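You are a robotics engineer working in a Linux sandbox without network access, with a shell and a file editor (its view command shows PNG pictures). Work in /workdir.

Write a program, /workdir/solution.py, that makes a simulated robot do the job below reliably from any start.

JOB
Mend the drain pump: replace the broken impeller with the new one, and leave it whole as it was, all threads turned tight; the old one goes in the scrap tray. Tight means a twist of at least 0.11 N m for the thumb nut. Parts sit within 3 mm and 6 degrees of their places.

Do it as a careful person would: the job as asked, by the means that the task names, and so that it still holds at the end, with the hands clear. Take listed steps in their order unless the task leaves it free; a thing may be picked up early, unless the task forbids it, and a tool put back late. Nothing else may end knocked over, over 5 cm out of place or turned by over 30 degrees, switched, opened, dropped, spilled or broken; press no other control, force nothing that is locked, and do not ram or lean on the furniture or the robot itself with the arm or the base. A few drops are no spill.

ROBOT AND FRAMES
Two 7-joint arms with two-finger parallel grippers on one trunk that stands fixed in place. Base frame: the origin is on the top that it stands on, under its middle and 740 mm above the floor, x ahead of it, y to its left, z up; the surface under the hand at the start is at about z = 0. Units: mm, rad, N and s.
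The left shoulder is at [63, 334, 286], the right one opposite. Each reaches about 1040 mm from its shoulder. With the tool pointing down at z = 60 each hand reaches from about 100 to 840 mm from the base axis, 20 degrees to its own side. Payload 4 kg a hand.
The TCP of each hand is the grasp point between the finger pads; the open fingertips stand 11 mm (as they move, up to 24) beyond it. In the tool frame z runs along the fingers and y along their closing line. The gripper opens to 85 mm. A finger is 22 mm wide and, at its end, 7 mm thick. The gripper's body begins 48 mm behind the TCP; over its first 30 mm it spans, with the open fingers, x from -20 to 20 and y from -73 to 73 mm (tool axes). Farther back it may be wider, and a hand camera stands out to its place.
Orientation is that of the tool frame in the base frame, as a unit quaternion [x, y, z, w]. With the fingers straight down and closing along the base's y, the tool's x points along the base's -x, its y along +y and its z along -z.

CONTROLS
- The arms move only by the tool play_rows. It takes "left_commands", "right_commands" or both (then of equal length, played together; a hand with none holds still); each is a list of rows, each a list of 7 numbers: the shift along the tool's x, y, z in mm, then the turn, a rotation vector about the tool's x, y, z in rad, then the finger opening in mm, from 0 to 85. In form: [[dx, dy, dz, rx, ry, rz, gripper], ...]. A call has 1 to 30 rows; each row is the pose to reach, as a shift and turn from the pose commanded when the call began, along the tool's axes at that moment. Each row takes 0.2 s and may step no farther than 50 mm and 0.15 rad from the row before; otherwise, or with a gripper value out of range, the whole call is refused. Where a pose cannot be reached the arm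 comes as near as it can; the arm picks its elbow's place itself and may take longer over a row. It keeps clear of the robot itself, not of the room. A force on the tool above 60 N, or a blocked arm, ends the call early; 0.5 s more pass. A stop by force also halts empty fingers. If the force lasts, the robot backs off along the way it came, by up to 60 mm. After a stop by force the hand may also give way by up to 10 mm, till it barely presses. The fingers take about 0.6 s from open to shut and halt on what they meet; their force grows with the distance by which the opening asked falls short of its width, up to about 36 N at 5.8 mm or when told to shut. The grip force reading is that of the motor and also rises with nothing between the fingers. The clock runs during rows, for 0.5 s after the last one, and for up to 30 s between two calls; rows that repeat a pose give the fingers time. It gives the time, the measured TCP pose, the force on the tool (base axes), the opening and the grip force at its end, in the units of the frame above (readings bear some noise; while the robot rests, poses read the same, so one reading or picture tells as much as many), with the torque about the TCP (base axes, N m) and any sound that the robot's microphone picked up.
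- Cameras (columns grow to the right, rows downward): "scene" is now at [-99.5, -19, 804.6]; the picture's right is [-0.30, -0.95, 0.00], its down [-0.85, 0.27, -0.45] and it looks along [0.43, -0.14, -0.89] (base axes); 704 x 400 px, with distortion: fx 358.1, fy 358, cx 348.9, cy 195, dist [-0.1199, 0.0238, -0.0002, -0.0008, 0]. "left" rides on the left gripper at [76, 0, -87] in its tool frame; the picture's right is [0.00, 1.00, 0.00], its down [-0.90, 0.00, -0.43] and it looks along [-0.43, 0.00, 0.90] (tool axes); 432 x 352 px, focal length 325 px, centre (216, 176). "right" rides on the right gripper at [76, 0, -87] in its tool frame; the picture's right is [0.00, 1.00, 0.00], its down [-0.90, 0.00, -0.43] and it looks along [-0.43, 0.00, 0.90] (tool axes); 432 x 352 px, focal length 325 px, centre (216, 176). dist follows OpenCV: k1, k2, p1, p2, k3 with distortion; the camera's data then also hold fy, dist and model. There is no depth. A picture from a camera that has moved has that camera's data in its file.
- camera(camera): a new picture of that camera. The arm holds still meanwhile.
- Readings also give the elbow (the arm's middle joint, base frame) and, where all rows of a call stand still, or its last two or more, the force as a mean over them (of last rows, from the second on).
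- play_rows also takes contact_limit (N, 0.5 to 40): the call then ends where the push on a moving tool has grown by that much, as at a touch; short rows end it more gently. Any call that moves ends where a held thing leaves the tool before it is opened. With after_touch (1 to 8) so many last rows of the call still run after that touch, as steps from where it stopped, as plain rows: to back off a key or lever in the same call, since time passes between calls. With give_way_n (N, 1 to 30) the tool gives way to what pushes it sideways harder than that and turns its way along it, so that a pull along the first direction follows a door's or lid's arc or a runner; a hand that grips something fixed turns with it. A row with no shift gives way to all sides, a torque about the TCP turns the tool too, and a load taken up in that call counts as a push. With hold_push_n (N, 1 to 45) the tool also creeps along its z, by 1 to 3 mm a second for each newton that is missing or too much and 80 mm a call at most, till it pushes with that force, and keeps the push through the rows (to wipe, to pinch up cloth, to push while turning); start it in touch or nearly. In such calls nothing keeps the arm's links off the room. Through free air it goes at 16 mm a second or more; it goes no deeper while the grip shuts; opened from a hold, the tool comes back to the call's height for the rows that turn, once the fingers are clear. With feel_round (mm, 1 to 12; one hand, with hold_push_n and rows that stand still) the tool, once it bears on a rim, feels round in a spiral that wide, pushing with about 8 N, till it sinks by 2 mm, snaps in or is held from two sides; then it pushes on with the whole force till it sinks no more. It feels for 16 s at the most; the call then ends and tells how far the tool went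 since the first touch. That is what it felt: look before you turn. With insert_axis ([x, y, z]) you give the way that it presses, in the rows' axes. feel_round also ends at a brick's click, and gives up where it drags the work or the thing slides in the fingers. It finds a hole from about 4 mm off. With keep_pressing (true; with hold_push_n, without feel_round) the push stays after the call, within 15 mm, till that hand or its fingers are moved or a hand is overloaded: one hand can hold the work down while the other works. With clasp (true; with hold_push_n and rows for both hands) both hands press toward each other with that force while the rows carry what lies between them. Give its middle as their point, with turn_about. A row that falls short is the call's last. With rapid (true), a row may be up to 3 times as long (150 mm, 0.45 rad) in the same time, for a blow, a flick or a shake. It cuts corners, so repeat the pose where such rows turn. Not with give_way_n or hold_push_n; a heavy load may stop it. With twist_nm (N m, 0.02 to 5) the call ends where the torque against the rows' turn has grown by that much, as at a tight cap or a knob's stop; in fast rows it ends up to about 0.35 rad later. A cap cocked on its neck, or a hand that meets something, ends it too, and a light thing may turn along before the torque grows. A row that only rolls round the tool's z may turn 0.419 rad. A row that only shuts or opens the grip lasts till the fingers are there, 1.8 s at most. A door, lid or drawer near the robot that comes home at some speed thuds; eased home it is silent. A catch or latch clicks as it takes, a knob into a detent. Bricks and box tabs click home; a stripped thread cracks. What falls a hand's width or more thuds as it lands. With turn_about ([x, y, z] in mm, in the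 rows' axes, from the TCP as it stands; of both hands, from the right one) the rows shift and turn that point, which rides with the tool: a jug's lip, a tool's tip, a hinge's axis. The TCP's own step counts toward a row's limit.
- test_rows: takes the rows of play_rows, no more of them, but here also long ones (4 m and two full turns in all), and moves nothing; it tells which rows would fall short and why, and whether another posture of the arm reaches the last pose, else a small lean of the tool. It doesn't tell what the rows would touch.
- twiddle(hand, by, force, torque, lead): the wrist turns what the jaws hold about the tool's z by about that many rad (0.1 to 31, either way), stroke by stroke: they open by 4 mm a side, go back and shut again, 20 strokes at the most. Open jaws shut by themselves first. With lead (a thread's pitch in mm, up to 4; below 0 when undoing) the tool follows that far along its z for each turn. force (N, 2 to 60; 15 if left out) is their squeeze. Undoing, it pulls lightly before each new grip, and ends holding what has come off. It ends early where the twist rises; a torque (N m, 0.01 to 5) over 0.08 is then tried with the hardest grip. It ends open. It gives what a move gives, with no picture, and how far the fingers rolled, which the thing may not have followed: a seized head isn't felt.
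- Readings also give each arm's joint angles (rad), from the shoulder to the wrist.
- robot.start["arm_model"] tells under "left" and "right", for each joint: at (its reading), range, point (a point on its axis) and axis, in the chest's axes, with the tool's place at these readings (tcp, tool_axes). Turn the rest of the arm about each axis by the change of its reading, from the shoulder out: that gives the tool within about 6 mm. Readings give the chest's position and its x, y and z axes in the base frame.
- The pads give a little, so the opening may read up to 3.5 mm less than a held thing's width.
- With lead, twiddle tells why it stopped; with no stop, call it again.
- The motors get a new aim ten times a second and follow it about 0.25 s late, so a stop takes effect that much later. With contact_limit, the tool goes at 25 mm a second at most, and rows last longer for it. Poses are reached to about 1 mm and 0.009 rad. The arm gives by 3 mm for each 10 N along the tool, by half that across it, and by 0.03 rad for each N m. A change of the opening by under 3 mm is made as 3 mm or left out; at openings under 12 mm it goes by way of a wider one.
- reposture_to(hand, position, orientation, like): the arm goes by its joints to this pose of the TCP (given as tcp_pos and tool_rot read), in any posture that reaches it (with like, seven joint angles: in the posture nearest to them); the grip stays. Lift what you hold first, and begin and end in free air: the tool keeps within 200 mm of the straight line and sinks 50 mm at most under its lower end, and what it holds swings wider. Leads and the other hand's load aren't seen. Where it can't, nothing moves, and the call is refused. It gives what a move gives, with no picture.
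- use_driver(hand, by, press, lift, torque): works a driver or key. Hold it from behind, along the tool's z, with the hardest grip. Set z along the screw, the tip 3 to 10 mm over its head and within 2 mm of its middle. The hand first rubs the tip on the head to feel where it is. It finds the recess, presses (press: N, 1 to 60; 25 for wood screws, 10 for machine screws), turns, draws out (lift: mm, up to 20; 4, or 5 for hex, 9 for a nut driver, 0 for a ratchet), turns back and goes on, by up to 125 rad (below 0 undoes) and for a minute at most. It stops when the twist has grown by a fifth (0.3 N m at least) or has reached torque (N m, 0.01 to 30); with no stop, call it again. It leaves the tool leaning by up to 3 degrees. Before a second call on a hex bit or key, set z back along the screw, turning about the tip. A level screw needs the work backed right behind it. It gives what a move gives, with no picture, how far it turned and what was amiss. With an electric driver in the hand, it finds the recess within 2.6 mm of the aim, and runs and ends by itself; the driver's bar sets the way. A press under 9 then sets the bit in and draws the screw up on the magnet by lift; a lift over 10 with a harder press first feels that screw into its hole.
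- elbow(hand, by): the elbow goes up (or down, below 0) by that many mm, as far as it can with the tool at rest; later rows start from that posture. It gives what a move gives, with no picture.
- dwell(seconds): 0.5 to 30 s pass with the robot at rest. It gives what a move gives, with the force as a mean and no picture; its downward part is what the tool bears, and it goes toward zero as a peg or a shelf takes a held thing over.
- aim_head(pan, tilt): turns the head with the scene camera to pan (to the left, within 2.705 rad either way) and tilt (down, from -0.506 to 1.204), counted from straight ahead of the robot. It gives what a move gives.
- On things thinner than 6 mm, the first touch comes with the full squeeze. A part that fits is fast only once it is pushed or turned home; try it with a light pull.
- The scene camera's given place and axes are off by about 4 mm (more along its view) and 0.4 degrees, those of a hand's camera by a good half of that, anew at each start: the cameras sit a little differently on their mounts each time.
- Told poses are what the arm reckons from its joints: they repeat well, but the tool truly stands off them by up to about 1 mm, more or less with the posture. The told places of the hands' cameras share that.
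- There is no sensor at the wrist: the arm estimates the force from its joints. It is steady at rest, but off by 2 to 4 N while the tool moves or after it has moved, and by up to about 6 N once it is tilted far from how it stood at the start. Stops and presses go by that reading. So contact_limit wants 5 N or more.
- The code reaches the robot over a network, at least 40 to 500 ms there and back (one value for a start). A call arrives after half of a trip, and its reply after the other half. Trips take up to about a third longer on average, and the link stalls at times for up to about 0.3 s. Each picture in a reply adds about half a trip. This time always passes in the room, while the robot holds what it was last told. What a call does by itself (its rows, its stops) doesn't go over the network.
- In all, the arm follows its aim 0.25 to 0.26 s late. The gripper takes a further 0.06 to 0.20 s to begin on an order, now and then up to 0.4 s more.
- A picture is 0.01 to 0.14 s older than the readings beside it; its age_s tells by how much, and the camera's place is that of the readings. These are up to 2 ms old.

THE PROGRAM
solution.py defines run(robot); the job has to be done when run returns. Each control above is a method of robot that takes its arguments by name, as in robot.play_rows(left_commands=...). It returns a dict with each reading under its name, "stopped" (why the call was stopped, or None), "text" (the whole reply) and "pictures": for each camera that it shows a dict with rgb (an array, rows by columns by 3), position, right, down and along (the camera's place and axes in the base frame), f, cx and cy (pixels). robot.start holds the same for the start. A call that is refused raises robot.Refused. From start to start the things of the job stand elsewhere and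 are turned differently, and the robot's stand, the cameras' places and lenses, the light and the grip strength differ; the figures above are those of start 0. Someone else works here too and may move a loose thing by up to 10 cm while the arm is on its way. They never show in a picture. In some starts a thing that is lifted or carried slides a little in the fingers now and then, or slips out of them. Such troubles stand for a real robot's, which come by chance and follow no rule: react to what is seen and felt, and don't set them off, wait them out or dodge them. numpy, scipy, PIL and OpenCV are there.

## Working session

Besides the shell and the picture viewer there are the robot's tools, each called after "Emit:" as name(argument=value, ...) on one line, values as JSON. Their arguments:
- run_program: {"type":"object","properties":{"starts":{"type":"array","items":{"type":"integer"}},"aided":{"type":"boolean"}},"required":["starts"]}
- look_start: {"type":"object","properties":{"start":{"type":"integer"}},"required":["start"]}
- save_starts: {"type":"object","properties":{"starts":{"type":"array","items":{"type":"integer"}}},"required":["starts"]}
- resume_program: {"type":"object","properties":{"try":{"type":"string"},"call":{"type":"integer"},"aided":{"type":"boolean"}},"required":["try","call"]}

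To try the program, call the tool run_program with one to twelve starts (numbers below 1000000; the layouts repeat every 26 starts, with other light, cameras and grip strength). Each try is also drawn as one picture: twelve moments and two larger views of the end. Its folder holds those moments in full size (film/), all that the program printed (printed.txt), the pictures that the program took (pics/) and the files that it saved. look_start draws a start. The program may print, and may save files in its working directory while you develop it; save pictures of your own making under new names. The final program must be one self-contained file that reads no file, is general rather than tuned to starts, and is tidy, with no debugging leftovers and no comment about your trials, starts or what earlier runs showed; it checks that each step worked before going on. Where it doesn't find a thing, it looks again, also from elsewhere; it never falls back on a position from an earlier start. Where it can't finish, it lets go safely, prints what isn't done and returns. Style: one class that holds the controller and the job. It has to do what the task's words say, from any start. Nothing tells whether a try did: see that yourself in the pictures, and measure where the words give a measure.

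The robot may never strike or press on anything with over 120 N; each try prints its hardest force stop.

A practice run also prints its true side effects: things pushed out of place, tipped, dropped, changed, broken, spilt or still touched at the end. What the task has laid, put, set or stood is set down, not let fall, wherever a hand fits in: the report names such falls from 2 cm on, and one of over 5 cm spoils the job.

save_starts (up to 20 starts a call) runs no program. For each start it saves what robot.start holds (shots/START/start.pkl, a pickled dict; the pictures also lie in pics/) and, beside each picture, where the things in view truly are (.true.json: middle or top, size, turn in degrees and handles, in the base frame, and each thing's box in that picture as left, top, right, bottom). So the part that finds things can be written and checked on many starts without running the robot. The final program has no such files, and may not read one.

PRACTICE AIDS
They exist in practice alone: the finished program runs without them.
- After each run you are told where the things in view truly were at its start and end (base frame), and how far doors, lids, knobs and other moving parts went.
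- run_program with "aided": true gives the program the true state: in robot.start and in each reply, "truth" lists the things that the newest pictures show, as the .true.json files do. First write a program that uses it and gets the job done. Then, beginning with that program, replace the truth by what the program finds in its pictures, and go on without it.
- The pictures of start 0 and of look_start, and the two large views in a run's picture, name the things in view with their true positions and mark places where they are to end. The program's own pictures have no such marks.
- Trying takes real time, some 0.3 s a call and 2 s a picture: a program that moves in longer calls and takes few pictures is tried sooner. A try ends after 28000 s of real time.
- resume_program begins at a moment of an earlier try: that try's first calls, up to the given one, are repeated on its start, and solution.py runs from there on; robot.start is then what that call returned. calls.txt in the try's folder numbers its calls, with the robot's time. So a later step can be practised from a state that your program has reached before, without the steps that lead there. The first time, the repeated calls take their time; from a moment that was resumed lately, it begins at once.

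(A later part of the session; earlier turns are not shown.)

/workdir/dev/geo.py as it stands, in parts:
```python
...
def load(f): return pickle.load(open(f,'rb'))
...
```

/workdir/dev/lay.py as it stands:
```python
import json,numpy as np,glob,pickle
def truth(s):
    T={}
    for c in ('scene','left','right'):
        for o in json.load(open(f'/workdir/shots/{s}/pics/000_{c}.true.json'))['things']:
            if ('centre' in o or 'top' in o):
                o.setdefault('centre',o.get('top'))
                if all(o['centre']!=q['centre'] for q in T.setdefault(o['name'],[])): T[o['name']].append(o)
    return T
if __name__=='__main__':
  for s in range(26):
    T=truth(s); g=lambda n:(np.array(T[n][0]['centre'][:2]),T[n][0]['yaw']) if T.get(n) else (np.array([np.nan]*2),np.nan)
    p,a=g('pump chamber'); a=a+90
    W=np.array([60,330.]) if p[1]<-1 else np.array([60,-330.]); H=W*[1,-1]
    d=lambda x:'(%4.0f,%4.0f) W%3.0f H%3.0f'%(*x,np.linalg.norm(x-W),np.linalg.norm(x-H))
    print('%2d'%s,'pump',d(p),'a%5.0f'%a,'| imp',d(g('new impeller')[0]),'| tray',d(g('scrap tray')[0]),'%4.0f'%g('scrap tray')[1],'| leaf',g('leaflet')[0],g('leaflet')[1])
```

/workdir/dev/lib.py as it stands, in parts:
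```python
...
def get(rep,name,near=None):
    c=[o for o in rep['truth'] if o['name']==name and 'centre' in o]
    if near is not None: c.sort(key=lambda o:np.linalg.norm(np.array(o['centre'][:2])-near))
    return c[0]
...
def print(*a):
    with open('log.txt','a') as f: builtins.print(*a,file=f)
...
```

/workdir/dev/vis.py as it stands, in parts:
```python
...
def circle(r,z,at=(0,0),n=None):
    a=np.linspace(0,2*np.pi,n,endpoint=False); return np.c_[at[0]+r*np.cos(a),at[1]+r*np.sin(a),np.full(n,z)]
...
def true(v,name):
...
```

View /workdir/dev/m1.png

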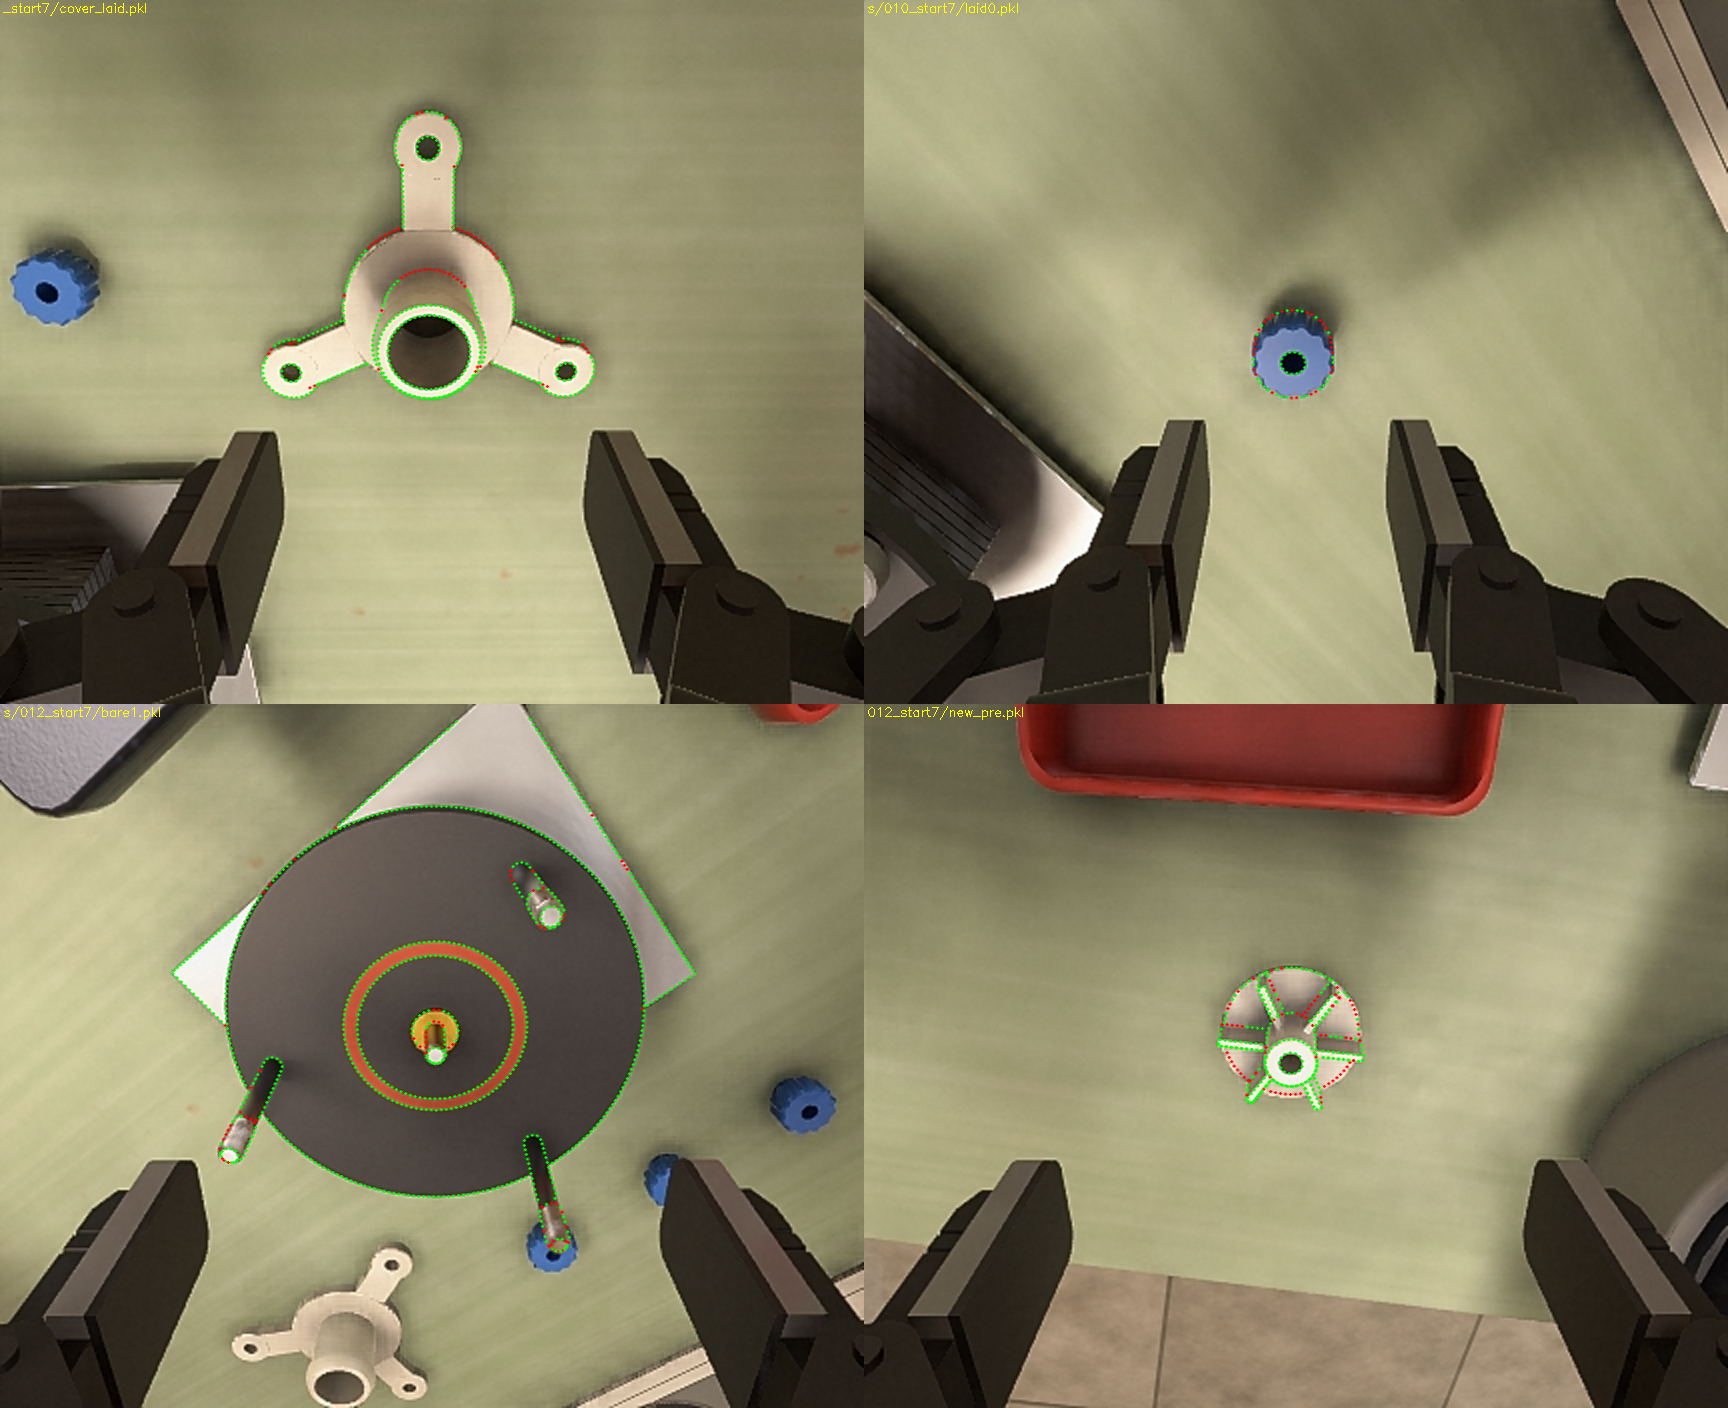

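```bash
cd /workdir/dev; cat > col.py <<'E'
from vis import *
from lay import truth
import matplotlib; matplotlib.use('Agg'); import matplotlib.pyplot as plt
E
python col.py 2>&1 | tail -1
cat > col.py <<'E'
from vis import *
from lay import truth
import glob
def lab(rgb):
    l=np.log(np.asarray(rgb,float)+6); return np.stack([l[...,0]-l[...,1],l[...,2]-l[...,1],l[...,1]],-1)
def sample(p,P):
    d=np.asarray(P,float)-p['position']; q=np.stack([d@p['right'],d@p['down']],-1)/(d@p['along'])[:,None]
    if 'dist' in p:
        r2=(q**2).sum(1,keepdims=True); q=q*(1+p['dist'][0]*r2+p['dist'][1]*r2**2)
    uv=np.round(q*p['f']+[p['cx']-.5,p['cy']-.5]).astype(int); H,W=p['rgb'].shape[:2]
    ok=(uv>=0).all(1)&(uv[:,0]<W)&(uv[:,1]<(H if 'dist' in p else 230))
    if ok.mean()<.7: return None
    return np.median(lab(p['rgb'][uv[ok,1],uv[ok,0]]),0)
R={'thumb nut':(7,16),'inlet cover':(22,6),'pump chamber':(19,28),'new impeller':(11,8),'broken impeller':(11,8),'pump motor':(42,62)}
out={}
def do(p,T,tag):
    for o in T:
        if o['name'] in R and 'centre' in o:
            r,z=R[o['name']]; a=np.radians(o['yaw']+90); c=np.array(o['centre'][:2])-(14.4 if o['name']=='inlet cover' else 0)*np.array([np.cos(a),np.sin(a)])
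            if o['name'] in('pump chamber','broken impeller') and o['foot_top_z'][0]>10 and not('nocover' in tag if o['name'][0]=='p' else 'open' in tag): continue
            s=sample(p,circle(r,z+o['foot_top_z'][0],c,16))
            if s is not None: out.setdefault((o['name'],'dist' in p),[]).append(s)
            if o['name']=='new impeller':
                s=sample(p,circle(45,0,c,16))
                if s is not None: out.setdefault(('table','dist' in p),[]).append(s)
        if o['name']=='scrap tray':
            s=sample(p,circle(30,4,(o.get('top') or o['centre'])[:2],16))
            if s is not None: out.setdefault(('tray','dist' in p),[]).append(s)
import json
for s in range(26):
    p=pickle.load(open(f'/workdir/shots/{s}/start.pkl','rb'))['pictures']['scene']
    do(p,json.load(open(f'/workdir/shots/{s}/pics/000_scene.true.json'))['things'],'')
for f in glob.glob('/workdir/runs/0[01][0279]*/*.pkl'):
    p=pickle.load(open(f,'rb'))
    if isinstance(p,dict) and p.get('truth'): do(p,p['truth'],f)
for k,v in sorted(out.items()):
    v=np.array(v); print(k,len(v),*[np.percentile(v[:,i],[2,10,50,90,98]) for i in range(3)])
E
python col.py; python - <<'E'
import pickle
p=pickle.load(open('/workdir/runs/011_start7/probe.pkl','rb'))
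print(type(p),len(p)); 
import itertools
print(list(p.items())[:5] if isinstance(p,dict) else p[:5])
E
sed -n 1,40p /workdir/dev/e9.py
```

```text
ModuleNotFoundError: No module named 'matplotlib'
('broken impeller', False) 9 [0.27 0.27 0.31 0.32 0.32] [-0.41 -0.41 -0.4  -0.39 -0.39] [4.24 4.25 4.44 4.59 4.6 ]
('inlet cover', False) 83 [0.02 0.03 0.08 0.11 0.13] [-0.17 -0.16 -0.13 -0.1  -0.08] [4.87 5.01 5.29 5.41 5.49]
('inlet cover', True) 39 [0.   0.01 0.06 0.1  0.11] [-0.15 -0.15 -0.11 -0.05 -0.04] [5.01 5.09 5.31 5.52 5.56]
('new impeller', False) 8 [0.01 0.02 0.06 0.1  0.12] [-0.16 -0.13 -0.1  -0.08 -0.08] [4.59 4.65 5.01 5.27 5.27]
('new impeller', True) 39 [-0.01  0.    0.04  0.08  0.1 ] [-0.14 -0.13 -0.08 -0.04 -0.02] [5.07 5.24 5.35 5.49 5.56]
('pump chamber', False) 9 [0.04 0.04 0.08 0.11 0.11] [-0.1  -0.09 -0.07 -0.04 -0.04] [4.85 4.86 5.14 5.3  5.31]
('pump chamber', True) 1 [0.07 0.07 0.07 0.07 0.07] [-0.06 -0.06 -0.06 -0.06 -0.06] [5.24 5.24 5.24 5.24 5.24]
('pump motor', False) 128 [0.   0.03 0.08 0.11 0.12] [-0.12 -0.11 -0.08 -0.04 -0.  ] [4.15 4.23 4.47 4.66 4.76]
('pump motor', True) 24 [-0.02  0.01  0.07  0.09  0.11] [-0.1  -0.09 -0.06 -0.    0.01] [4.07 4.13 4.37 4.67 4.84]
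('table', False) 8 [-0.06 -0.05  0.    0.02  0.02] [-0.26 -0.25 -0.23 -0.22 -0.22] [5.   5.05 5.2  5.27 5.29]
('table', True) 39 [-0.08 -0.06 -0.02  0.02  0.03] [-0.27 -0.26 -0.23 -0.17 -0.16] [5.06 5.15 5.27 5.44 5.46]
('thumb nut', False) 196 [-0.47 -0.43 -0.34 -0.21 -0.12] [0.26 0.33 0.41 0.45 0.48] [4.34 4.53 4.79 5.02 5.1 ]
('thumb nut', True) 116 [-0.38 -0.3  -0.18 -0.07 -0.03] [-0.07  0.08  0.26  0.37  0.41] [4.44 4.68 4.93 5.15 5.27]
('tray', False) 6 [0.45 0.45 0.56 1.05 1.05] [-0.21 -0.21 -0.15 -0.14 -0.14] [4.12 4.12 4.38 4.72 4.72]
('tray', True) 51 [0.07 0.58 0.86 1.02 1.11] [-0.26 -0.2  -0.13 -0.08 -0.04] [3.98 4.06 4.32 4.66 5.47]
<class 'list'> 94
[('mast', 0, [([220, 0, 400], array([[ 1.0000000e+00, -1.2246468e-16,  0.0000000e+00],
       [-1.2246468e-16, -1.0000000e+00,  0.0000000e+00],
       [ 0.0000000e+00,  0.0000000e+00, -1.0000000e+00]]), 0), ([np.float64(190.0), np.float64(0.0), 400], array([[ 1.0000000e+00, -1.2246468e-16,  0.0000000e+00],
       [-1.2246468e-16, -1.0000000e+00,  0.0000000e+00],
       [ 0.0000000e+00,  0.0000000e+00, -1.0000000e+00]]), 0), ([np.float64(170.0), np.float64(0.0), 40], array([[ 1.0000000e+00, -1.2246468e-16,  0.0000000e+00],
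       [-1.2246468e-16, -1.0000000e+00,  0.0000000e+00],
       [ 0.0000000e+00,  0.0000000e+00, -1.0000000e+00]]), 0), ([np.float64(165.0), np.float64(0.0), 40], array([[ 1.0000000e+00, -1.2246468e-16,  0.0000000e+00],
       [-1.2246468e-16, -1.0000000e+00,  0.0000000e+00],
       [ 0.0000000e+00,  0.0000000e+00, -1.0000000e+00]]), 0), ([np.float64(160.0), np.float64(0.0), 40], array([[ 1.0000000e+00, -1.2246468e-16,  0.0000000e+00],
       [-1.2246468e-16, -1.0000000e+00,  0.0000000e+00],
       [ 0.0000000e+00,  0.0000000e+00, -1.0000000e+00]]), 0), ([np.float64(155.0), np.float64(0.0), 40], array([[ 1.0000000e+00, -1.2246468e-16,  0.0000000e+00],
       [-1.2246468e-16, -1.0000000e+00,  0.0000000e+00],
       [ 0.0000000e+00,  0.0000000e+00, -1.0000000e+00]]), 0), ([np.float64(150.0), np.float64(0.0), 40], array([[ 1.0000000e+00, -1.2246468e-16,  0.0000000e+00],
       [-1.2246468e-16, -1.0000000e+00,  0.0000000e+00],
       [ 0.0000000e+00,  0.0000000e+00, -1.0000000e+00]]), 0), ([np.float64(145.0), np.float64(0.0), 40], array([[ 1.0000000e+00, -1.2246468e-16,  0.0000000e+00],
       [-1.2246468e-16, -1.0000000e+00,  0.0000000e+00],
       [ 0.0000000e+00,  0.0000000e+00, -1.0000000e+00]]), 0), ([np.float64(140.0), np.float64(0.0), 40], array([[ 1.0000000e+00, -1.2246468e-16,  0.0000000e+00],
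       [-1.2246468e-16, -1.0000000e+00,  0.0000000e+00],
       [ 0.0000000e+00,  0.0000000e+00, -1.0000000e+00]]), 0), ([np.float64(135.0), np.float64(0.0), 40], array([[ 1.0000000e+00, -1.2246468e-16,  0.0000000e+00],
       [-1.2246468e-16, -1.0000000e+00,  0.0000000e+00],
       [ 0.0000000e+00,  0.0000000e+00, -1.0000000e+00]]), 0), ([np.float64(130.0), np.float64(0.0), 40], array([[ 1.0000000e+00, -1.2246468e-16,  0.0000000e+00],
       [-1.2246468e-16, -1.0000000e+00,  0.0000000e+00],
       [ 0.0000000e+00,  0.0000000e+00, -1.0000000e+00]]), 0), ([np.float64(125.0), np.float64(0.0), 40], array([[ 1.0000000e+00, -1.2246468e-16,  0.0000000e+00],
       [-1.2246468e-16, -1.0000000e+00,  0.0000000e+00],
       [ 0.0000000e+00,  0.0000000e+00, -1.0000000e+00]]), 0), ([np.float64(120.0), np.float64(0.0), 40], array([[ 1.0000000e+00, -1.2246468e-16,  0.0000000e+00],
       [-1.2246468e-16, -1.0000000e+00,  0.0000000e+00],
       [ 0.0000000e+00,  0.0000000e+00, -1.0000000e+00]]), 0), ([np.float64(115.0), np.float64(0.0), 40], array([[ 1.0000000e+00, -1.2246468e-16,  0.0000000e+00],
       [-1.2246468e-16, -1.0000000e+00,  0.0000000e+00],
       [ 0.0000000e+00,  0.0000000e+00, -1.0000000e+00]]), 0), ([np.float64(110.0), np.float64(0.0), 40], array([[ 1.0000000e+00, -1.2246468e-16,  0.0000000e+00],
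       [-1.2246468e-16, -1.0000000e+00,  0.0000000e+00],
       [ 0.0000000e+00,  0.0000000e+00, -1.0000000e+00]]), 0), ([np.float64(105.0), np.float64(0.0), 40], array([[ 1.0000000e+00, -1.2246468e-16,  0.0000000e+00],
       [-1.2246468e-16, -1.0000000e+00,  0.0000000e+00],
       [ 0.0000000e+00,  0.0000000e+00, -1.0000000e+00]]), 0), ([np.float64(100.0), np.float64(0.0), 40], array([[ 1.0000000e+00, -1.2246468e-16,  0.0000000e+00],
       [-1.2246468e-16, -1.0000000e+00,  0.0000000e+00],
       [ 0.0000000e+00,  0.0000000e+00, -1.0000000e+00]]), 0), ([np.float64(95.0), np.float64(0.0), 40], array([[ 1.0000000e+00, -1.2246468e-16,  0.0000000e+00],
       [-1.2246468e-16, -1.0000000e+00,  0.0000000e+00],
       [ 0.0000000e+00,  0.0000000e+00, -1.0000000e+00]]), 0), ([np.float64(90.0), np.float64(0.0), 40], array([[ 1.0000000e+00, -1.2246468e-16,  0.0000000e+00],
       [-1.2246468e-16, -1.0000000e+00,  0.0000000e+00],
       [ 0.0000000e+00,  0.0000000e+00, -1.0000000e+00]]), 0), ([np.float64(85.0), np.float64(0.0), 40], array([[ 1.0000000e+00, -1.2246468e-16,  0.0000000e+00],
       [-1.2246468e-16, -1.0000000e+00,  0.0000000e+00],
       [ 0.0000000e+00,  0.0000000e+00, -1.0000000e+00]]), 0), ([np.float64(80.0), np.float64(0.0), 40], array([[ 1.0000000e+00, -1.2246468e-16,  0.0000000e+00],
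       [-1.2246468e-16, -1.0000000e+00,  0.0000000e+00],
       [ 0.0000000e+00,  0.0000000e+00, -1.0000000e+00]]), 0), ([np.float64(75.0), np.float64(0.0), 40], array([[ 1.0000000e+00, -1.2246468e-16,  0.0000000e+00],
       [-1.2246468e-16, -1.0000000e+00,  0.0000000e+00],
       [ 0.0000000e+00,  0.0000000e+00, -1.0000000e+00]]), 0), ([np.float64(70.0), np.float64(0.0), 40], array([[ 1.0000000e+00, -1.2246468e-16,  0.0000000e+00],
       [-1.2246468e-16, -1.0000000e+00,  0.0000000e+00],
       [ 0.0000000e+00,  0.0000000e+00, -1.0000000e+00]]), 0), ([np.float64(65.0), np.float64(0.0), 40], array([[ 1.0000000e+00, -1.2246468e-16,  0.0000000e+00],
       [-1.2246468e-16, -1.0000000e+00,  0.0000000e+00],
       [ 0.0000000e+00,  0.0000000e+00, -1.0000000e+00]]), 0), ([np.float64(60.0), np.float64(0.0), 40], array([[ 1.0000000e+00, -1.2246468e-16,  0.0000000e+00],
       [-1.2246468e-16, -1.0000000e+00,  0.0000000e+00],
       [ 0.0000000e+00,  0.0000000e+00, -1.0000000e+00]]), 0), ([np.float64(55.0), np.float64(0.0), 40], array([[ 1.0000000e+00, -1.2246468e-16,  0.0000000e+00],
       [-1.2246468e-16, -1.0000000e+00,  0.0000000e+00],
       [ 0.0000000e+00,  0.0000000e+00, -1.0000000e+00]]), 0), ([np.float64(50.0), np.float64(0.0), 40], array([[ 1.0000000e+00, -1.2246468e-16,  0.0000000e+00],
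       [-1.2246468e-16, -1.0000000e+00,  0.0000000e+00],
       [ 0.0000000e+00,  0.0000000e+00, -1.0000000e+00]]), 0), ([np.float64(45.0), np.float64(0.0), 40], array([[ 1.0000000e+00, -1.2246468e-16,  0.0000000e+00],
       [-1.2246468e-16, -1.0000000e+00,  0.0000000e+00],
       [ 0.0000000e+00,  0.0000000e+00, -1.0000000e+00]]), 0), ([np.float64(40.0), np.float64(0.0), 40], array([[ 1.0000000e+00, -1.2246468e-16,  0.0000000e+00],
       [-1.2246468e-16, -1.0000000e+00,  0.0000000e+00],
       [ 0.0000000e+00,  0.0000000e+00, -1.0000000e+00]]), 0), ([np.float64(35.0), np.float64(0.0), 40], array([[ 1.0000000e+00, -1.2246468e-16,  0.0000000e+00],
       [-1.2246468e-16, -1.0000000e+00,  0.0000000e+00],
       [ 0.0000000e+00,  0.0000000e+00, -1.0000000e+00]]), 0)], 24, "right hand would fall short: row 25, 26, 27, 28, 29, 30 (row 25: the arm would meet the robot's body; short by 7.0 mm and 0.0 rad; no clear posture reaches the last pose from here)"), ('mast', 0, [([220, 0, 400], array([[ 1.8369702e-16,  1.0000000e+00,  0.0000000e+00],
       [ 1.0000000e+00, -1.8369702e-16,  0.0000000e+00],
       [ 0.0000000e+00,  0.0000000e+00, -1.0000000e+00]]), 0), ([np.float64(190.0), np.float64(0.0), 400], array([[ 1.8369702e-16,  1.0000000e+00,  0.0000000e+00],
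       [ 1.0000000e+00, -1.8369702e-16,  0.0000000e+00],
       [ 0.0000000e+00,  0.0000000e+00, -1.0000000e+00]]), 0), ([np.float64(170.0), np.float64(0.0), 40], array([[ 1.8369702e-16,  1.0000000e+00,  0.0000000e+00],
       [ 1.0000000e+00, -1.8369702e-16,  0.0000000e+00],
       [ 0.0000000e+00,  0.0000000e+00, -1.0000000e+00]]), 0), ([np.float64(165.0), np.float64(0.0), 40], array([[ 1.8369702e-16,  1.0000000e+00,  0.0000000e+00],
       [ 1.0000000e+00, -1.8369702e-16,  0.0000000e+00],
       [ 0.0000000e+00,  0.0000000e+00, -1.0000000e+00]]), 0), ([np.float64(160.0), np.float64(0.0), 40], array([[ 1.8369702e-16,  1.0000000e+00,  0.0000000e+00],
       [ 1.0000000e+00, -1.8369702e-16,  0.0000000e+00],
       [ 0.0000000e+00,  0.0000000e+00, -1.0000000e+00]]), 0), ([np.float64(155.0), np.float64(0.0), 40], array([[ 1.8369702e-16,  1.0000000e+00,  0.0000000e+00],
       [ 1.0000000e+00, -1.8369702e-16,  0.0000000e+00],
       [ 0.0000000e+00,  0.0000000e+00, -1.0000000e+00]]), 0), ([np.float64(150.0), np.float64(0.0), 40], array([[ 1.8369702e-16,  1.0000000e+00,  0.0000000e+00],
       [ 1.0000000e+00, -1.8369702e-16,  0.0000000e+00],
       [ 0.0000000e+00,  0.0000000e+00, -1.0000000e+00]]), 0), ([np.float64(145.0), np.float64(0.0), 40], array([[ 1.8369702e-16,  1.0000000e+00,  0.0000000e+00],
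       [ 1.0000000e+00, -1.8369702e-16,  0.0000000e+00],
       [ 0.0000000e+00,  0.0000000e+00, -1.0000000e+00]]), 0), ([np.float64(140.0), np.float64(0.0), 40], array([[ 1.8369702e-16,  1.0000000e+00,  0.0000000e+00],
       [ 1.0000000e+00, -1.8369702e-16,  0.0000000e+00],
       [ 0.0000000e+00,  0.0000000e+00, -1.0000000e+00]]), 0), ([np.float64(135.0), np.float64(0.0), 40], array([[ 1.8369702e-16,  1.0000000e+00,  0.0000000e+00],
       [ 1.0000000e+00, -1.8369702e-16,  0.0000000e+00],
       [ 0.0000000e+00,  0.0000000e+00, -1.0000000e+00]]), 0), ([np.float64(130.0), np.float64(0.0), 40], array([[ 1.8369702e-16,  1.0000000e+00,  0.0000000e+00],
       [ 1.0000000e+00, -1.8369702e-16,  0.0000000e+00],
       [ 0.0000000e+00,  0.0000000e+00, -1.0000000e+00]]), 0), ([np.float64(125.0), np.float64(0.0), 40], array([[ 1.8369702e-16,  1.0000000e+00,  0.0000000e+00],
       [ 1.0000000e+00, -1.8369702e-16,  0.0000000e+00],
       [ 0.0000000e+00,  0.0000000e+00, -1.0000000e+00]]), 0), ([np.float64(120.0), np.float64(0.0), 40], array([[ 1.8369702e-16,  1.0000000e+00,  0.0000000e+00],
       [ 1.0000000e+00, -1.8369702e-16,  0.0000000e+00],
       [ 0.0000000e+00,  0.0000000e+00, -1.0000000e+00]]), 0), ([np.float64(115.0), np.float64(0.0), 40], array([[ 1.8369702e-16,  1.0000000e+00,  0.0000000e+00],
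       [ 1.0000000e+00, -1.8369702e-16,  0.0000000e+00],
       [ 0.0000000e+00,  0.0000000e+00, -1.0000000e+00]]), 0), ([np.float64(110.0), np.float64(0.0), 40], array([[ 1.8369702e-16,  1.0000000e+00,  0.0000000e+00],
       [ 1.0000000e+00, -1.8369702e-16,  0.0000000e+00],
       [ 0.0000000e+00,  0.0000000e+00, -1.0000000e+00]]), 0), ([np.float64(105.0), np.float64(0.0), 40], array([[ 1.8369702e-16,  1.0000000e+00,  0.0000000e+00],
       [ 1.0000000e+00, -1.8369702e-16,  0.0000000e+00],
       [ 0.0000000e+00,  0.0000000e+00, -1.0000000e+00]]), 0), ([np.float64(100.0), np.float64(0.0), 40], array([[ 1.8369702e-16,  1.0000000e+00,  0.0000000e+00],
       [ 1.0000000e+00, -1.8369702e-16,  0.0000000e+00],
       [ 0.0000000e+00,  0.0000000e+00, -1.0000000e+00]]), 0), ([np.float64(95.0), np.float64(0.0), 40], array([[ 1.8369702e-16,  1.0000000e+00,  0.0000000e+00],
       [ 1.0000000e+00, -1.8369702e-16,  0.0000000e+00],
       [ 0.0000000e+00,  0.0000000e+00, -1.0000000e+00]]), 0), ([np.float64(90.0), np.float64(0.0), 40], array([[ 1.8369702e-16,  1.0000000e+00,  0.0000000e+00],
       [ 1.0000000e+00, -1.8369702e-16,  0.0000000e+00],
       [ 0.0000000e+00,  0.0000000e+00, -1.0000000e+00]]), 0), ([np.float64(85.0), np.float64(0.0), 40], array([[ 1.8369702e-16,  1.0000000e+00,  0.0000000e+00],
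       [ 1.0000000e+00, -1.8369702e-16,  0.0000000e+00],
       [ 0.0000000e+00,  0.0000000e+00, -1.0000000e+00]]), 0), ([np.float64(80.0), np.float64(0.0), 40], array([[ 1.8369702e-16,  1.0000000e+00,  0.0000000e+00],
       [ 1.0000000e+00, -1.8369702e-16,  0.0000000e+00],
       [ 0.0000000e+00,  0.0000000e+00, -1.0000000e+00]]), 0), ([np.float64(75.0), np.float64(0.0), 40], array([[ 1.8369702e-16,  1.0000000e+00,  0.0000000e+00],
       [ 1.0000000e+00, -1.8369702e-16,  0.0000000e+00],
       [ 0.0000000e+00,  0.0000000e+00, -1.0000000e+00]]), 0), ([np.float64(70.0), np.float64(0.0), 40], array([[ 1.8369702e-16,  1.0000000e+00,  0.0000000e+00],
       [ 1.0000000e+00, -1.8369702e-16,  0.0000000e+00],
       [ 0.0000000e+00,  0.0000000e+00, -1.0000000e+00]]), 0), ([np.float64(65.0), np.float64(0.0), 40], array([[ 1.8369702e-16,  1.0000000e+00,  0.0000000e+00],
       [ 1.0000000e+00, -1.8369702e-16,  0.0000000e+00],
       [ 0.0000000e+00,  0.0000000e+00, -1.0000000e+00]]), 0), ([np.float64(60.0), np.float64(0.0), 40], array([[ 1.8369702e-16,  1.0000000e+00,  0.0000000e+00],
       [ 1.0000000e+00, -1.8369702e-16,  0.0000000e+00],
       [ 0.0000000e+00,  0.0000000e+00, -1.0000000e+00]]), 0), ([np.float64(55.0), np.float64(0.0), 40], array([[ 1.8369702e-16,  1.0000000e+00,  0.0000000e+00],
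       [ 1.0000000e+00, -1.8369702e-16,  0.0000000e+00],
       [ 0.0000000e+00,  0.0000000e+00, -1.0000000e+00]]), 0), ([np.float64(50.0), np.float64(0.0), 40], array([[ 1.8369702e-16,  1.0000000e+00,  0.0000000e+00],
       [ 1.0000000e+00, -1.8369702e-16,  0.0000000e+00],
       [ 0.0000000e+00,  0.0000000e+00, -1.0000000e+00]]), 0), ([np.float64(45.0), np.float64(0.0), 40], array([[ 1.8369702e-16,  1.0000000e+00,  0.0000000e+00],
       [ 1.0000000e+00, -1.8369702e-16,  0.0000000e+00],
       [ 0.0000000e+00,  0.0000000e+00, -1.0000000e+00]]), 0), ([np.float64(40.0), np.float64(0.0), 40], array([[ 1.8369702e-16,  1.0000000e+00,  0.0000000e+00],
       [ 1.0000000e+00, -1.8369702e-16,  0.0000000e+00],
       [ 0.0000000e+00,  0.0000000e+00, -1.0000000e+00]]), 0), ([np.float64(35.0), np.float64(0.0), 40], array([[ 1.8369702e-16,  1.0000000e+00,  0.0000000e+00],
       [ 1.0000000e+00, -1.8369702e-16,  0.0000000e+00],
< truncated lines 138-206 >
...+00]]), 0), ([np.float64(160.0), np.float64(0.0), 100], array([[ 1.8369702e-16,  1.0000000e+00,  0.0000000e+00],
       [ 1.0000000e+00, -1.8369702e-16,  0.0000000e+00],
       [ 0.0000000e+00,  0.0000000e+00, -1.0000000e+00]]), 0), ([np.float64(155.0), np.float64(0.0), 100], array([[ 1.8369702e-16,  1.0000000e+00,  0.0000000e+00],
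       [ 1.0000000e+00, -1.8369702e-16,  0.0000000e+00],
       [ 0.0000000e+00,  0.0000000e+00, -1.0000000e+00]]), 0), ([np.float64(150.0), np.float64(0.0), 100], array([[ 1.8369702e-16,  1.0000000e+00,  0.0000000e+00],
       [ 1.0000000e+00, -1.8369702e-16,  0.0000000e+00],
       [ 0.0000000e+00,  0.0000000e+00, -1.0000000e+00]]), 0), ([np.float64(145.0), np.float64(0.0), 100], array([[ 1.8369702e-16,  1.0000000e+00,  0.0000000e+00],
       [ 1.0000000e+00, -1.8369702e-16,  0.0000000e+00],
       [ 0.0000000e+00,  0.0000000e+00, -1.0000000e+00]]), 0), ([np.float64(140.0), np.float64(0.0), 100], array([[ 1.8369702e-16,  1.0000000e+00,  0.0000000e+00],
       [ 1.0000000e+00, -1.8369702e-16,  0.0000000e+00],
       [ 0.0000000e+00,  0.0000000e+00, -1.0000000e+00]]), 0), ([np.float64(135.0), np.float64(0.0), 100], array([[ 1.8369702e-16,  1.0000000e+00,  0.0000000e+00],
       [ 1.0000000e+00, -1.8369702e-16,  0.0000000e+00],
       [ 0.0000000e+00,  0.0000000e+00, -1.0000000e+00]]), 0), ([np.float64(130.0), np.float64(0.0), 100], array([[ 1.8369702e-16,  1.0000000e+00,  0.0000000e+00],
       [ 1.0000000e+00, -1.8369702e-16,  0.0000000e+00],
       [ 0.0000000e+00,  0.0000000e+00, -1.0000000e+00]]), 0), ([np.float64(125.0), np.float64(0.0), 100], array([[ 1.8369702e-16,  1.0000000e+00,  0.0000000e+00],
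       [ 1.0000000e+00, -1.8369702e-16,  0.0000000e+00],
       [ 0.0000000e+00,  0.0000000e+00, -1.0000000e+00]]), 0), ([np.float64(120.0), np.float64(0.0), 100], array([[ 1.8369702e-16,  1.0000000e+00,  0.0000000e+00],
       [ 1.0000000e+00, -1.8369702e-16,  0.0000000e+00],
       [ 0.0000000e+00,  0.0000000e+00, -1.0000000e+00]]), 0), ([np.float64(115.0), np.float64(0.0), 100], array([[ 1.8369702e-16,  1.0000000e+00,  0.0000000e+00],
       [ 1.0000000e+00, -1.8369702e-16,  0.0000000e+00],
       [ 0.0000000e+00,  0.0000000e+00, -1.0000000e+00]]), 0), ([np.float64(110.0), np.float64(0.0), 100], array([[ 1.8369702e-16,  1.0000000e+00,  0.0000000e+00],
       [ 1.0000000e+00, -1.8369702e-16,  0.0000000e+00],
       [ 0.0000000e+00,  0.0000000e+00, -1.0000000e+00]]), 0), ([np.float64(105.0), np.float64(0.0), 100], array([[ 1.8369702e-16,  1.0000000e+00,  0.0000000e+00],
       [ 1.0000000e+00, -1.8369702e-16,  0.0000000e+00],
       [ 0.0000000e+00,  0.0000000e+00, -1.0000000e+00]]), 0), ([np.float64(100.0), np.float64(0.0), 100], array([[ 1.8369702e-16,  1.0000000e+00,  0.0000000e+00],
       [ 1.0000000e+00, -1.8369702e-16,  0.0000000e+00],
       [ 0.0000000e+00,  0.0000000e+00, -1.0000000e+00]]), 0), ([np.float64(95.0), np.float64(0.0), 100], array([[ 1.8369702e-16,  1.0000000e+00,  0.0000000e+00],
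       [ 1.0000000e+00, -1.8369702e-16,  0.0000000e+00],
       [ 0.0000000e+00,  0.0000000e+00, -1.0000000e+00]]), 0), ([np.float64(90.0), np.float64(0.0), 100], array([[ 1.8369702e-16,  1.0000000e+00,  0.0000000e+00],
       [ 1.0000000e+00, -1.8369702e-16,  0.0000000e+00],
       [ 0.0000000e+00,  0.0000000e+00, -1.0000000e+00]]), 0), ([np.float64(85.0), np.float64(0.0), 100], array([[ 1.8369702e-16,  1.0000000e+00,  0.0000000e+00],
       [ 1.0000000e+00, -1.8369702e-16,  0.0000000e+00],
       [ 0.0000000e+00,  0.0000000e+00, -1.0000000e+00]]), 0), ([np.float64(80.0), np.float64(0.0), 100], array([[ 1.8369702e-16,  1.0000000e+00,  0.0000000e+00],
       [ 1.0000000e+00, -1.8369702e-16,  0.0000000e+00],
       [ 0.0000000e+00,  0.0000000e+00, -1.0000000e+00]]), 0), ([np.float64(75.0), np.float64(0.0), 100], array([[ 1.8369702e-16,  1.0000000e+00,  0.0000000e+00],
       [ 1.0000000e+00, -1.8369702e-16,  0.0000000e+00],
       [ 0.0000000e+00,  0.0000000e+00, -1.0000000e+00]]), 0), ([np.float64(70.0), np.float64(0.0), 100], array([[ 1.8369702e-16,  1.0000000e+00,  0.0000000e+00],
       [ 1.0000000e+00, -1.8369702e-16,  0.0000000e+00],
       [ 0.0000000e+00,  0.0000000e+00, -1.0000000e+00]]), 0), ([np.float64(65.0), np.float64(0.0), 100], array([[ 1.8369702e-16,  1.0000000e+00,  0.0000000e+00],
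       [ 1.0000000e+00, -1.8369702e-16,  0.0000000e+00],
       [ 0.0000000e+00,  0.0000000e+00, -1.0000000e+00]]), 0), ([np.float64(60.0), np.float64(0.0), 100], array([[ 1.8369702e-16,  1.0000000e+00,  0.0000000e+00],
       [ 1.0000000e+00, -1.8369702e-16,  0.0000000e+00],
       [ 0.0000000e+00,  0.0000000e+00, -1.0000000e+00]]), 0), ([np.float64(55.0), np.float64(0.0), 100], array([[ 1.8369702e-16,  1.0000000e+00,  0.0000000e+00],
       [ 1.0000000e+00, -1.8369702e-16,  0.0000000e+00],
       [ 0.0000000e+00,  0.0000000e+00, -1.0000000e+00]]), 0), ([np.float64(50.0), np.float64(0.0), 100], array([[ 1.8369702e-16,  1.0000000e+00,  0.0000000e+00],
       [ 1.0000000e+00, -1.8369702e-16,  0.0000000e+00],
       [ 0.0000000e+00,  0.0000000e+00, -1.0000000e+00]]), 0), ([np.float64(45.0), np.float64(0.0), 100], array([[ 1.8369702e-16,  1.0000000e+00,  0.0000000e+00],
       [ 1.0000000e+00, -1.8369702e-16,  0.0000000e+00],
       [ 0.0000000e+00,  0.0000000e+00, -1.0000000e+00]]), 0), ([np.float64(40.0), np.float64(0.0), 100], array([[ 1.8369702e-16,  1.0000000e+00,  0.0000000e+00],
       [ 1.0000000e+00, -1.8369702e-16,  0.0000000e+00],
       [ 0.0000000e+00,  0.0000000e+00, -1.0000000e+00]]), 0), ([np.float64(35.0), np.float64(0.0), 100], array([[ 1.8369702e-16,  1.0000000e+00,  0.0000000e+00],
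       [ 1.0000000e+00, -1.8369702e-16,  0.0000000e+00],
       [ 0.0000000e+00,  0.0000000e+00, -1.0000000e+00]]), 0)], 24, "right hand would fall short: row 25, 26, 27, 28, 29, 30 (row 25: the arm would meet the robot's body; short by 5.0 mm and 0.0 rad; no clear posture reaches the last pose from here)"), ('mast', 0, [([220, 0, 400], array([[ 1.0000000e+00, -1.2246468e-16,  0.0000000e+00],
       [-1.2246468e-16, -1.0000000e+00,  0.0000000e+00],
       [ 0.0000000e+00,  0.0000000e+00, -1.0000000e+00]]), 0), ([np.float64(190.0), np.float64(0.0), 400], array([[ 1.0000000e+00, -1.2246468e-16,  0.0000000e+00],
       [-1.2246468e-16, -1.0000000e+00,  0.0000000e+00],
       [ 0.0000000e+00,  0.0000000e+00, -1.0000000e+00]]), 0), ([np.float64(170.0), np.float64(0.0), 170], array([[ 1.0000000e+00, -1.2246468e-16,  0.0000000e+00],
       [-1.2246468e-16, -1.0000000e+00,  0.0000000e+00],
       [ 0.0000000e+00,  0.0000000e+00, -1.0000000e+00]]), 0), ([np.float64(165.0), np.float64(0.0), 170], array([[ 1.0000000e+00, -1.2246468e-16,  0.0000000e+00],
       [-1.2246468e-16, -1.0000000e+00,  0.0000000e+00],
       [ 0.0000000e+00,  0.0000000e+00, -1.0000000e+00]]), 0), ([np.float64(160.0), np.float64(0.0), 170], array([[ 1.0000000e+00, -1.2246468e-16,  0.0000000e+00],
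       [-1.2246468e-16, -1.0000000e+00,  0.0000000e+00],
       [ 0.0000000e+00,  0.0000000e+00, -1.0000000e+00]]), 0), ([np.float64(155.0), np.float64(0.0), 170], array([[ 1.0000000e+00, -1.2246468e-16,  0.0000000e+00],
       [-1.2246468e-16, -1.0000000e+00,  0.0000000e+00],
       [ 0.0000000e+00,  0.0000000e+00, -1.0000000e+00]]), 0), ([np.float64(150.0), np.float64(0.0), 170], array([[ 1.0000000e+00, -1.2246468e-16,  0.0000000e+00],
       [-1.2246468e-16, -1.0000000e+00,  0.0000000e+00],
       [ 0.0000000e+00,  0.0000000e+00, -1.0000000e+00]]), 0), ([np.float64(145.0), np.float64(0.0), 170], array([[ 1.0000000e+00, -1.2246468e-16,  0.0000000e+00],
       [-1.2246468e-16, -1.0000000e+00,  0.0000000e+00],
       [ 0.0000000e+00,  0.0000000e+00, -1.0000000e+00]]), 0), ([np.float64(140.0), np.float64(0.0), 170], array([[ 1.0000000e+00, -1.2246468e-16,  0.0000000e+00],
       [-1.2246468e-16, -1.0000000e+00,  0.0000000e+00],
       [ 0.0000000e+00,  0.0000000e+00, -1.0000000e+00]]), 0), ([np.float64(135.0), np.float64(0.0), 170], array([[ 1.0000000e+00, -1.2246468e-16,  0.0000000e+00],
       [-1.2246468e-16, -1.0000000e+00,  0.0000000e+00],
       [ 0.0000000e+00,  0.0000000e+00, -1.0000000e+00]]), 0), ([np.float64(130.0), np.float64(0.0), 170], array([[ 1.0000000e+00, -1.2246468e-16,  0.0000000e+00],
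       [-1.2246468e-16, -1.0000000e+00,  0.0000000e+00],
       [ 0.0000000e+00,  0.0000000e+00, -1.0000000e+00]]), 0), ([np.float64(125.0), np.float64(0.0), 170], array([[ 1.0000000e+00, -1.2246468e-16,  0.0000000e+00],
       [-1.2246468e-16, -1.0000000e+00,  0.0000000e+00],
       [ 0.0000000e+00,  0.0000000e+00, -1.0000000e+00]]), 0), ([np.float64(120.0), np.float64(0.0), 170], array([[ 1.0000000e+00, -1.2246468e-16,  0.0000000e+00],
       [-1.2246468e-16, -1.0000000e+00,  0.0000000e+00],
       [ 0.0000000e+00,  0.0000000e+00, -1.0000000e+00]]), 0), ([np.float64(115.0), np.float64(0.0), 170], array([[ 1.0000000e+00, -1.2246468e-16,  0.0000000e+00],
       [-1.2246468e-16, -1.0000000e+00,  0.0000000e+00],
       [ 0.0000000e+00,  0.0000000e+00, -1.0000000e+00]]), 0), ([np.float64(110.0), np.float64(0.0), 170], array([[ 1.0000000e+00, -1.2246468e-16,  0.0000000e+00],
       [-1.2246468e-16, -1.0000000e+00,  0.0000000e+00],
       [ 0.0000000e+00,  0.0000000e+00, -1.0000000e+00]]), 0), ([np.float64(105.0), np.float64(0.0), 170], array([[ 1.0000000e+00, -1.2246468e-16,  0.0000000e+00],
       [-1.2246468e-16, -1.0000000e+00,  0.0000000e+00],
       [ 0.0000000e+00,  0.0000000e+00, -1.0000000e+00]]), 0), ([np.float64(100.0), np.float64(0.0), 170], array([[ 1.0000000e+00, -1.2246468e-16,  0.0000000e+00],
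       [-1.2246468e-16, -1.0000000e+00,  0.0000000e+00],
       [ 0.0000000e+00,  0.0000000e+00, -1.0000000e+00]]), 0), ([np.float64(95.0), np.float64(0.0), 170], array([[ 1.0000000e+00, -1.2246468e-16,  0.0000000e+00],
       [-1.2246468e-16, -1.0000000e+00,  0.0000000e+00],
       [ 0.0000000e+00,  0.0000000e+00, -1.0000000e+00]]), 0), ([np.float64(90.0), np.float64(0.0), 170], array([[ 1.0000000e+00, -1.2246468e-16,  0.0000000e+00],
       [-1.2246468e-16, -1.0000000e+00,  0.0000000e+00],
       [ 0.0000000e+00,  0.0000000e+00, -1.0000000e+00]]), 0), ([np.float64(85.0), np.float64(0.0), 170], array([[ 1.0000000e+00, -1.2246468e-16,  0.0000000e+00],
       [-1.2246468e-16, -1.0000000e+00,  0.0000000e+00],
       [ 0.0000000e+00,  0.0000000e+00, -1.0000000e+00]]), 0), ([np.float64(80.0), np.float64(0.0), 170], array([[ 1.0000000e+00, -1.2246468e-16,  0.0000000e+00],
       [-1.2246468e-16, -1.0000000e+00,  0.0000000e+00],
       [ 0.0000000e+00,  0.0000000e+00, -1.0000000e+00]]), 0), ([np.float64(75.0), np.float64(0.0), 170], array([[ 1.0000000e+00, -1.2246468e-16,  0.0000000e+00],
       [-1.2246468e-16, -1.0000000e+00,  0.0000000e+00],
       [ 0.0000000e+00,  0.0000000e+00, -1.0000000e+00]]), 0), ([np.float64(70.0), np.float64(0.0), 170], array([[ 1.0000000e+00, -1.2246468e-16,  0.0000000e+00],
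       [-1.2246468e-16, -1.0000000e+00,  0.0000000e+00],
       [ 0.0000000e+00,  0.0000000e+00, -1.0000000e+00]]), 0), ([np.float64(65.0), np.float64(0.0), 170], array([[ 1.0000000e+00, -1.2246468e-16,  0.0000000e+00],
       [-1.2246468e-16, -1.0000000e+00,  0.0000000e+00],
       [ 0.0000000e+00,  0.0000000e+00, -1.0000000e+00]]), 0), ([np.float64(60.0), np.float64(0.0), 170], array([[ 1.0000000e+00, -1.2246468e-16,  0.0000000e+00],
       [-1.2246468e-16, -1.0000000e+00,  0.0000000e+00],
       [ 0.0000000e+00,  0.0000000e+00, -1.0000000e+00]]), 0), ([np.float64(55.0), np.float64(0.0), 170], array([[ 1.0000000e+00, -1.2246468e-16,  0.0000000e+00],
       [-1.2246468e-16, -1.0000000e+00,  0.0000000e+00],
       [ 0.0000000e+00,  0.0000000e+00, -1.0000000e+00]]), 0), ([np.float64(50.0), np.float64(0.0), 170], array([[ 1.0000000e+00, -1.2246468e-16,  0.0000000e+00],
       [-1.2246468e-16, -1.0000000e+00,  0.0000000e+00],
       [ 0.0000000e+00,  0.0000000e+00, -1.0000000e+00]]), 0), ([np.float64(45.0), np.float64(0.0), 170], array([[ 1.0000000e+00, -1.2246468e-16,  0.0000000e+00],
       [-1.2246468e-16, -1.0000000e+00,  0.0000000e+00],
       [ 0.0000000e+00,  0.0000000e+00, -1.0000000e+00]]), 0), ([np.float64(40.0), np.float64(0.0), 170], array([[ 1.0000000e+00, -1.2246468e-16,  0.0000000e+00],
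       [-1.2246468e-16, -1.0000000e+00,  0.0000000e+00],
       [ 0.0000000e+00,  0.0000000e+00, -1.0000000e+00]]), 0), ([np.float64(35.0), np.float64(0.0), 170], array([[ 1.0000000e+00, -1.2246468e-16,  0.0000000e+00],
       [-1.2246468e-16, -1.0000000e+00,  0.0000000e+00],
       [ 0.0000000e+00,  0.0000000e+00, -1.0000000e+00]]), 0)], None, 'every row is in reach')]
import re
def run(robot):
    b=B(robot); out=[]
    def first(t):
        m=re.search(r'fall short: row (\d+)',t); return int(m.group(1))-1 if m else None
    h='right'; H='left'
    repost(b,h,[330,0,400],D(200)); b.show(h,'ready'); print(b.last['right_joint angles'],ik(h,*b.cmd[h]))
    for g in (0,60):
      b.move(h,g=g)
      for d in (0,45,90):
        u=np.array([np.cos(np.radians(d)),np.sin(np.radians(d))])
        for z in (40,100,170,250,330):
          for dy in ((0,90) if g==0 else (90,)):
            R=D(d+180+dy*(1 if d<45 else -1))
            P=[([220,0,400],R,g),([*(u*160+[30,0]),400],R,g),([*(u*170),z],R,g)]+[([*(u*(170-5*k)),z],R,g) for k in range(1,28)]
            t=robot.test_rows(right_commands=rowsfor(b,h,P))['text']; k=first(t)
            print('mast',g,d,z,dy,k,None if k is None else 170-5*(k-2),t[t.find('('):][:90])
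            out.append(('mast',g,P,k,t))
    b.move(h,g=14); b.move(h,[330,-150,400])
    repost(b,H,[330,280,380],D(170)); b.move(H,g=0); b.show(H,'ready'); print(b.last['left_joint angles'],ik(H,*b.cmd[H]))
    rng=np.random.default_rng(1); c=np.array([330,0,102.5])
    for i in range(60):
        az=rng.uniform(20,100); th=rng.uniform(20,60); yh=az+rng.choice([90,135,180,225,270]); yw=rng.uniform(90,370)
        if not 25<(yh+20)%360<335: continue
        u=np.array([np.cos(np.radians(az)),np.sin(np.radians(az)),0]); R=lean(yh,az,th); Rw=D(yw)
        tip=lambda r: c+u*r+[0,0,-40]-24*R[:,2]
        PW=[([330,-100,300],D(200+(yw-200)/2),14),([330,0,200],Rw,14)]+[(c,Rw,14)]*28
        PH=[([330,280,300],D(170+((yh+20)%360-190)/2),0),(tip(230)+[0,0,100],R,0),(tip(200),R,0)]+[(tip(150-5*k),R,0) for k in range(27)]
        t=robot.test_rows(right_commands=rowsfor(b,h,PW),left_commands=rowsfor(b,H,PH))['text']; k=first(t)
        print('two az %.0f th %.0f yh %.0f yw %.0f'%(az,th,yh-az,yw-az),k,None if k is None else 150-5*(k-3),t[t.find('('):][:90])
        out.append(('two',PW,PH,k,t))
    pickle.dump(out,open('probe.pkl','wb'))
    park(b,[160,0])
    b.move(h,[330,-150,400],D(230)); b.move(h,[160,0,400]); b.move(h,[160,0,200],D(253))
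    for span in (4.7,3.0):
        b.roll(h,span/2); b.show(h,'s0')
        for k in range(2):
            for j in range(4): b.roll(h,-span/4); b.show(h,'  part')
            b.roll(h,span); b.show(h,'back'); b.roll(h,-span); b.show(h,'fwd'); b.roll(h,span); b.show(h,'back')
        b.roll(h,-span/2)
```

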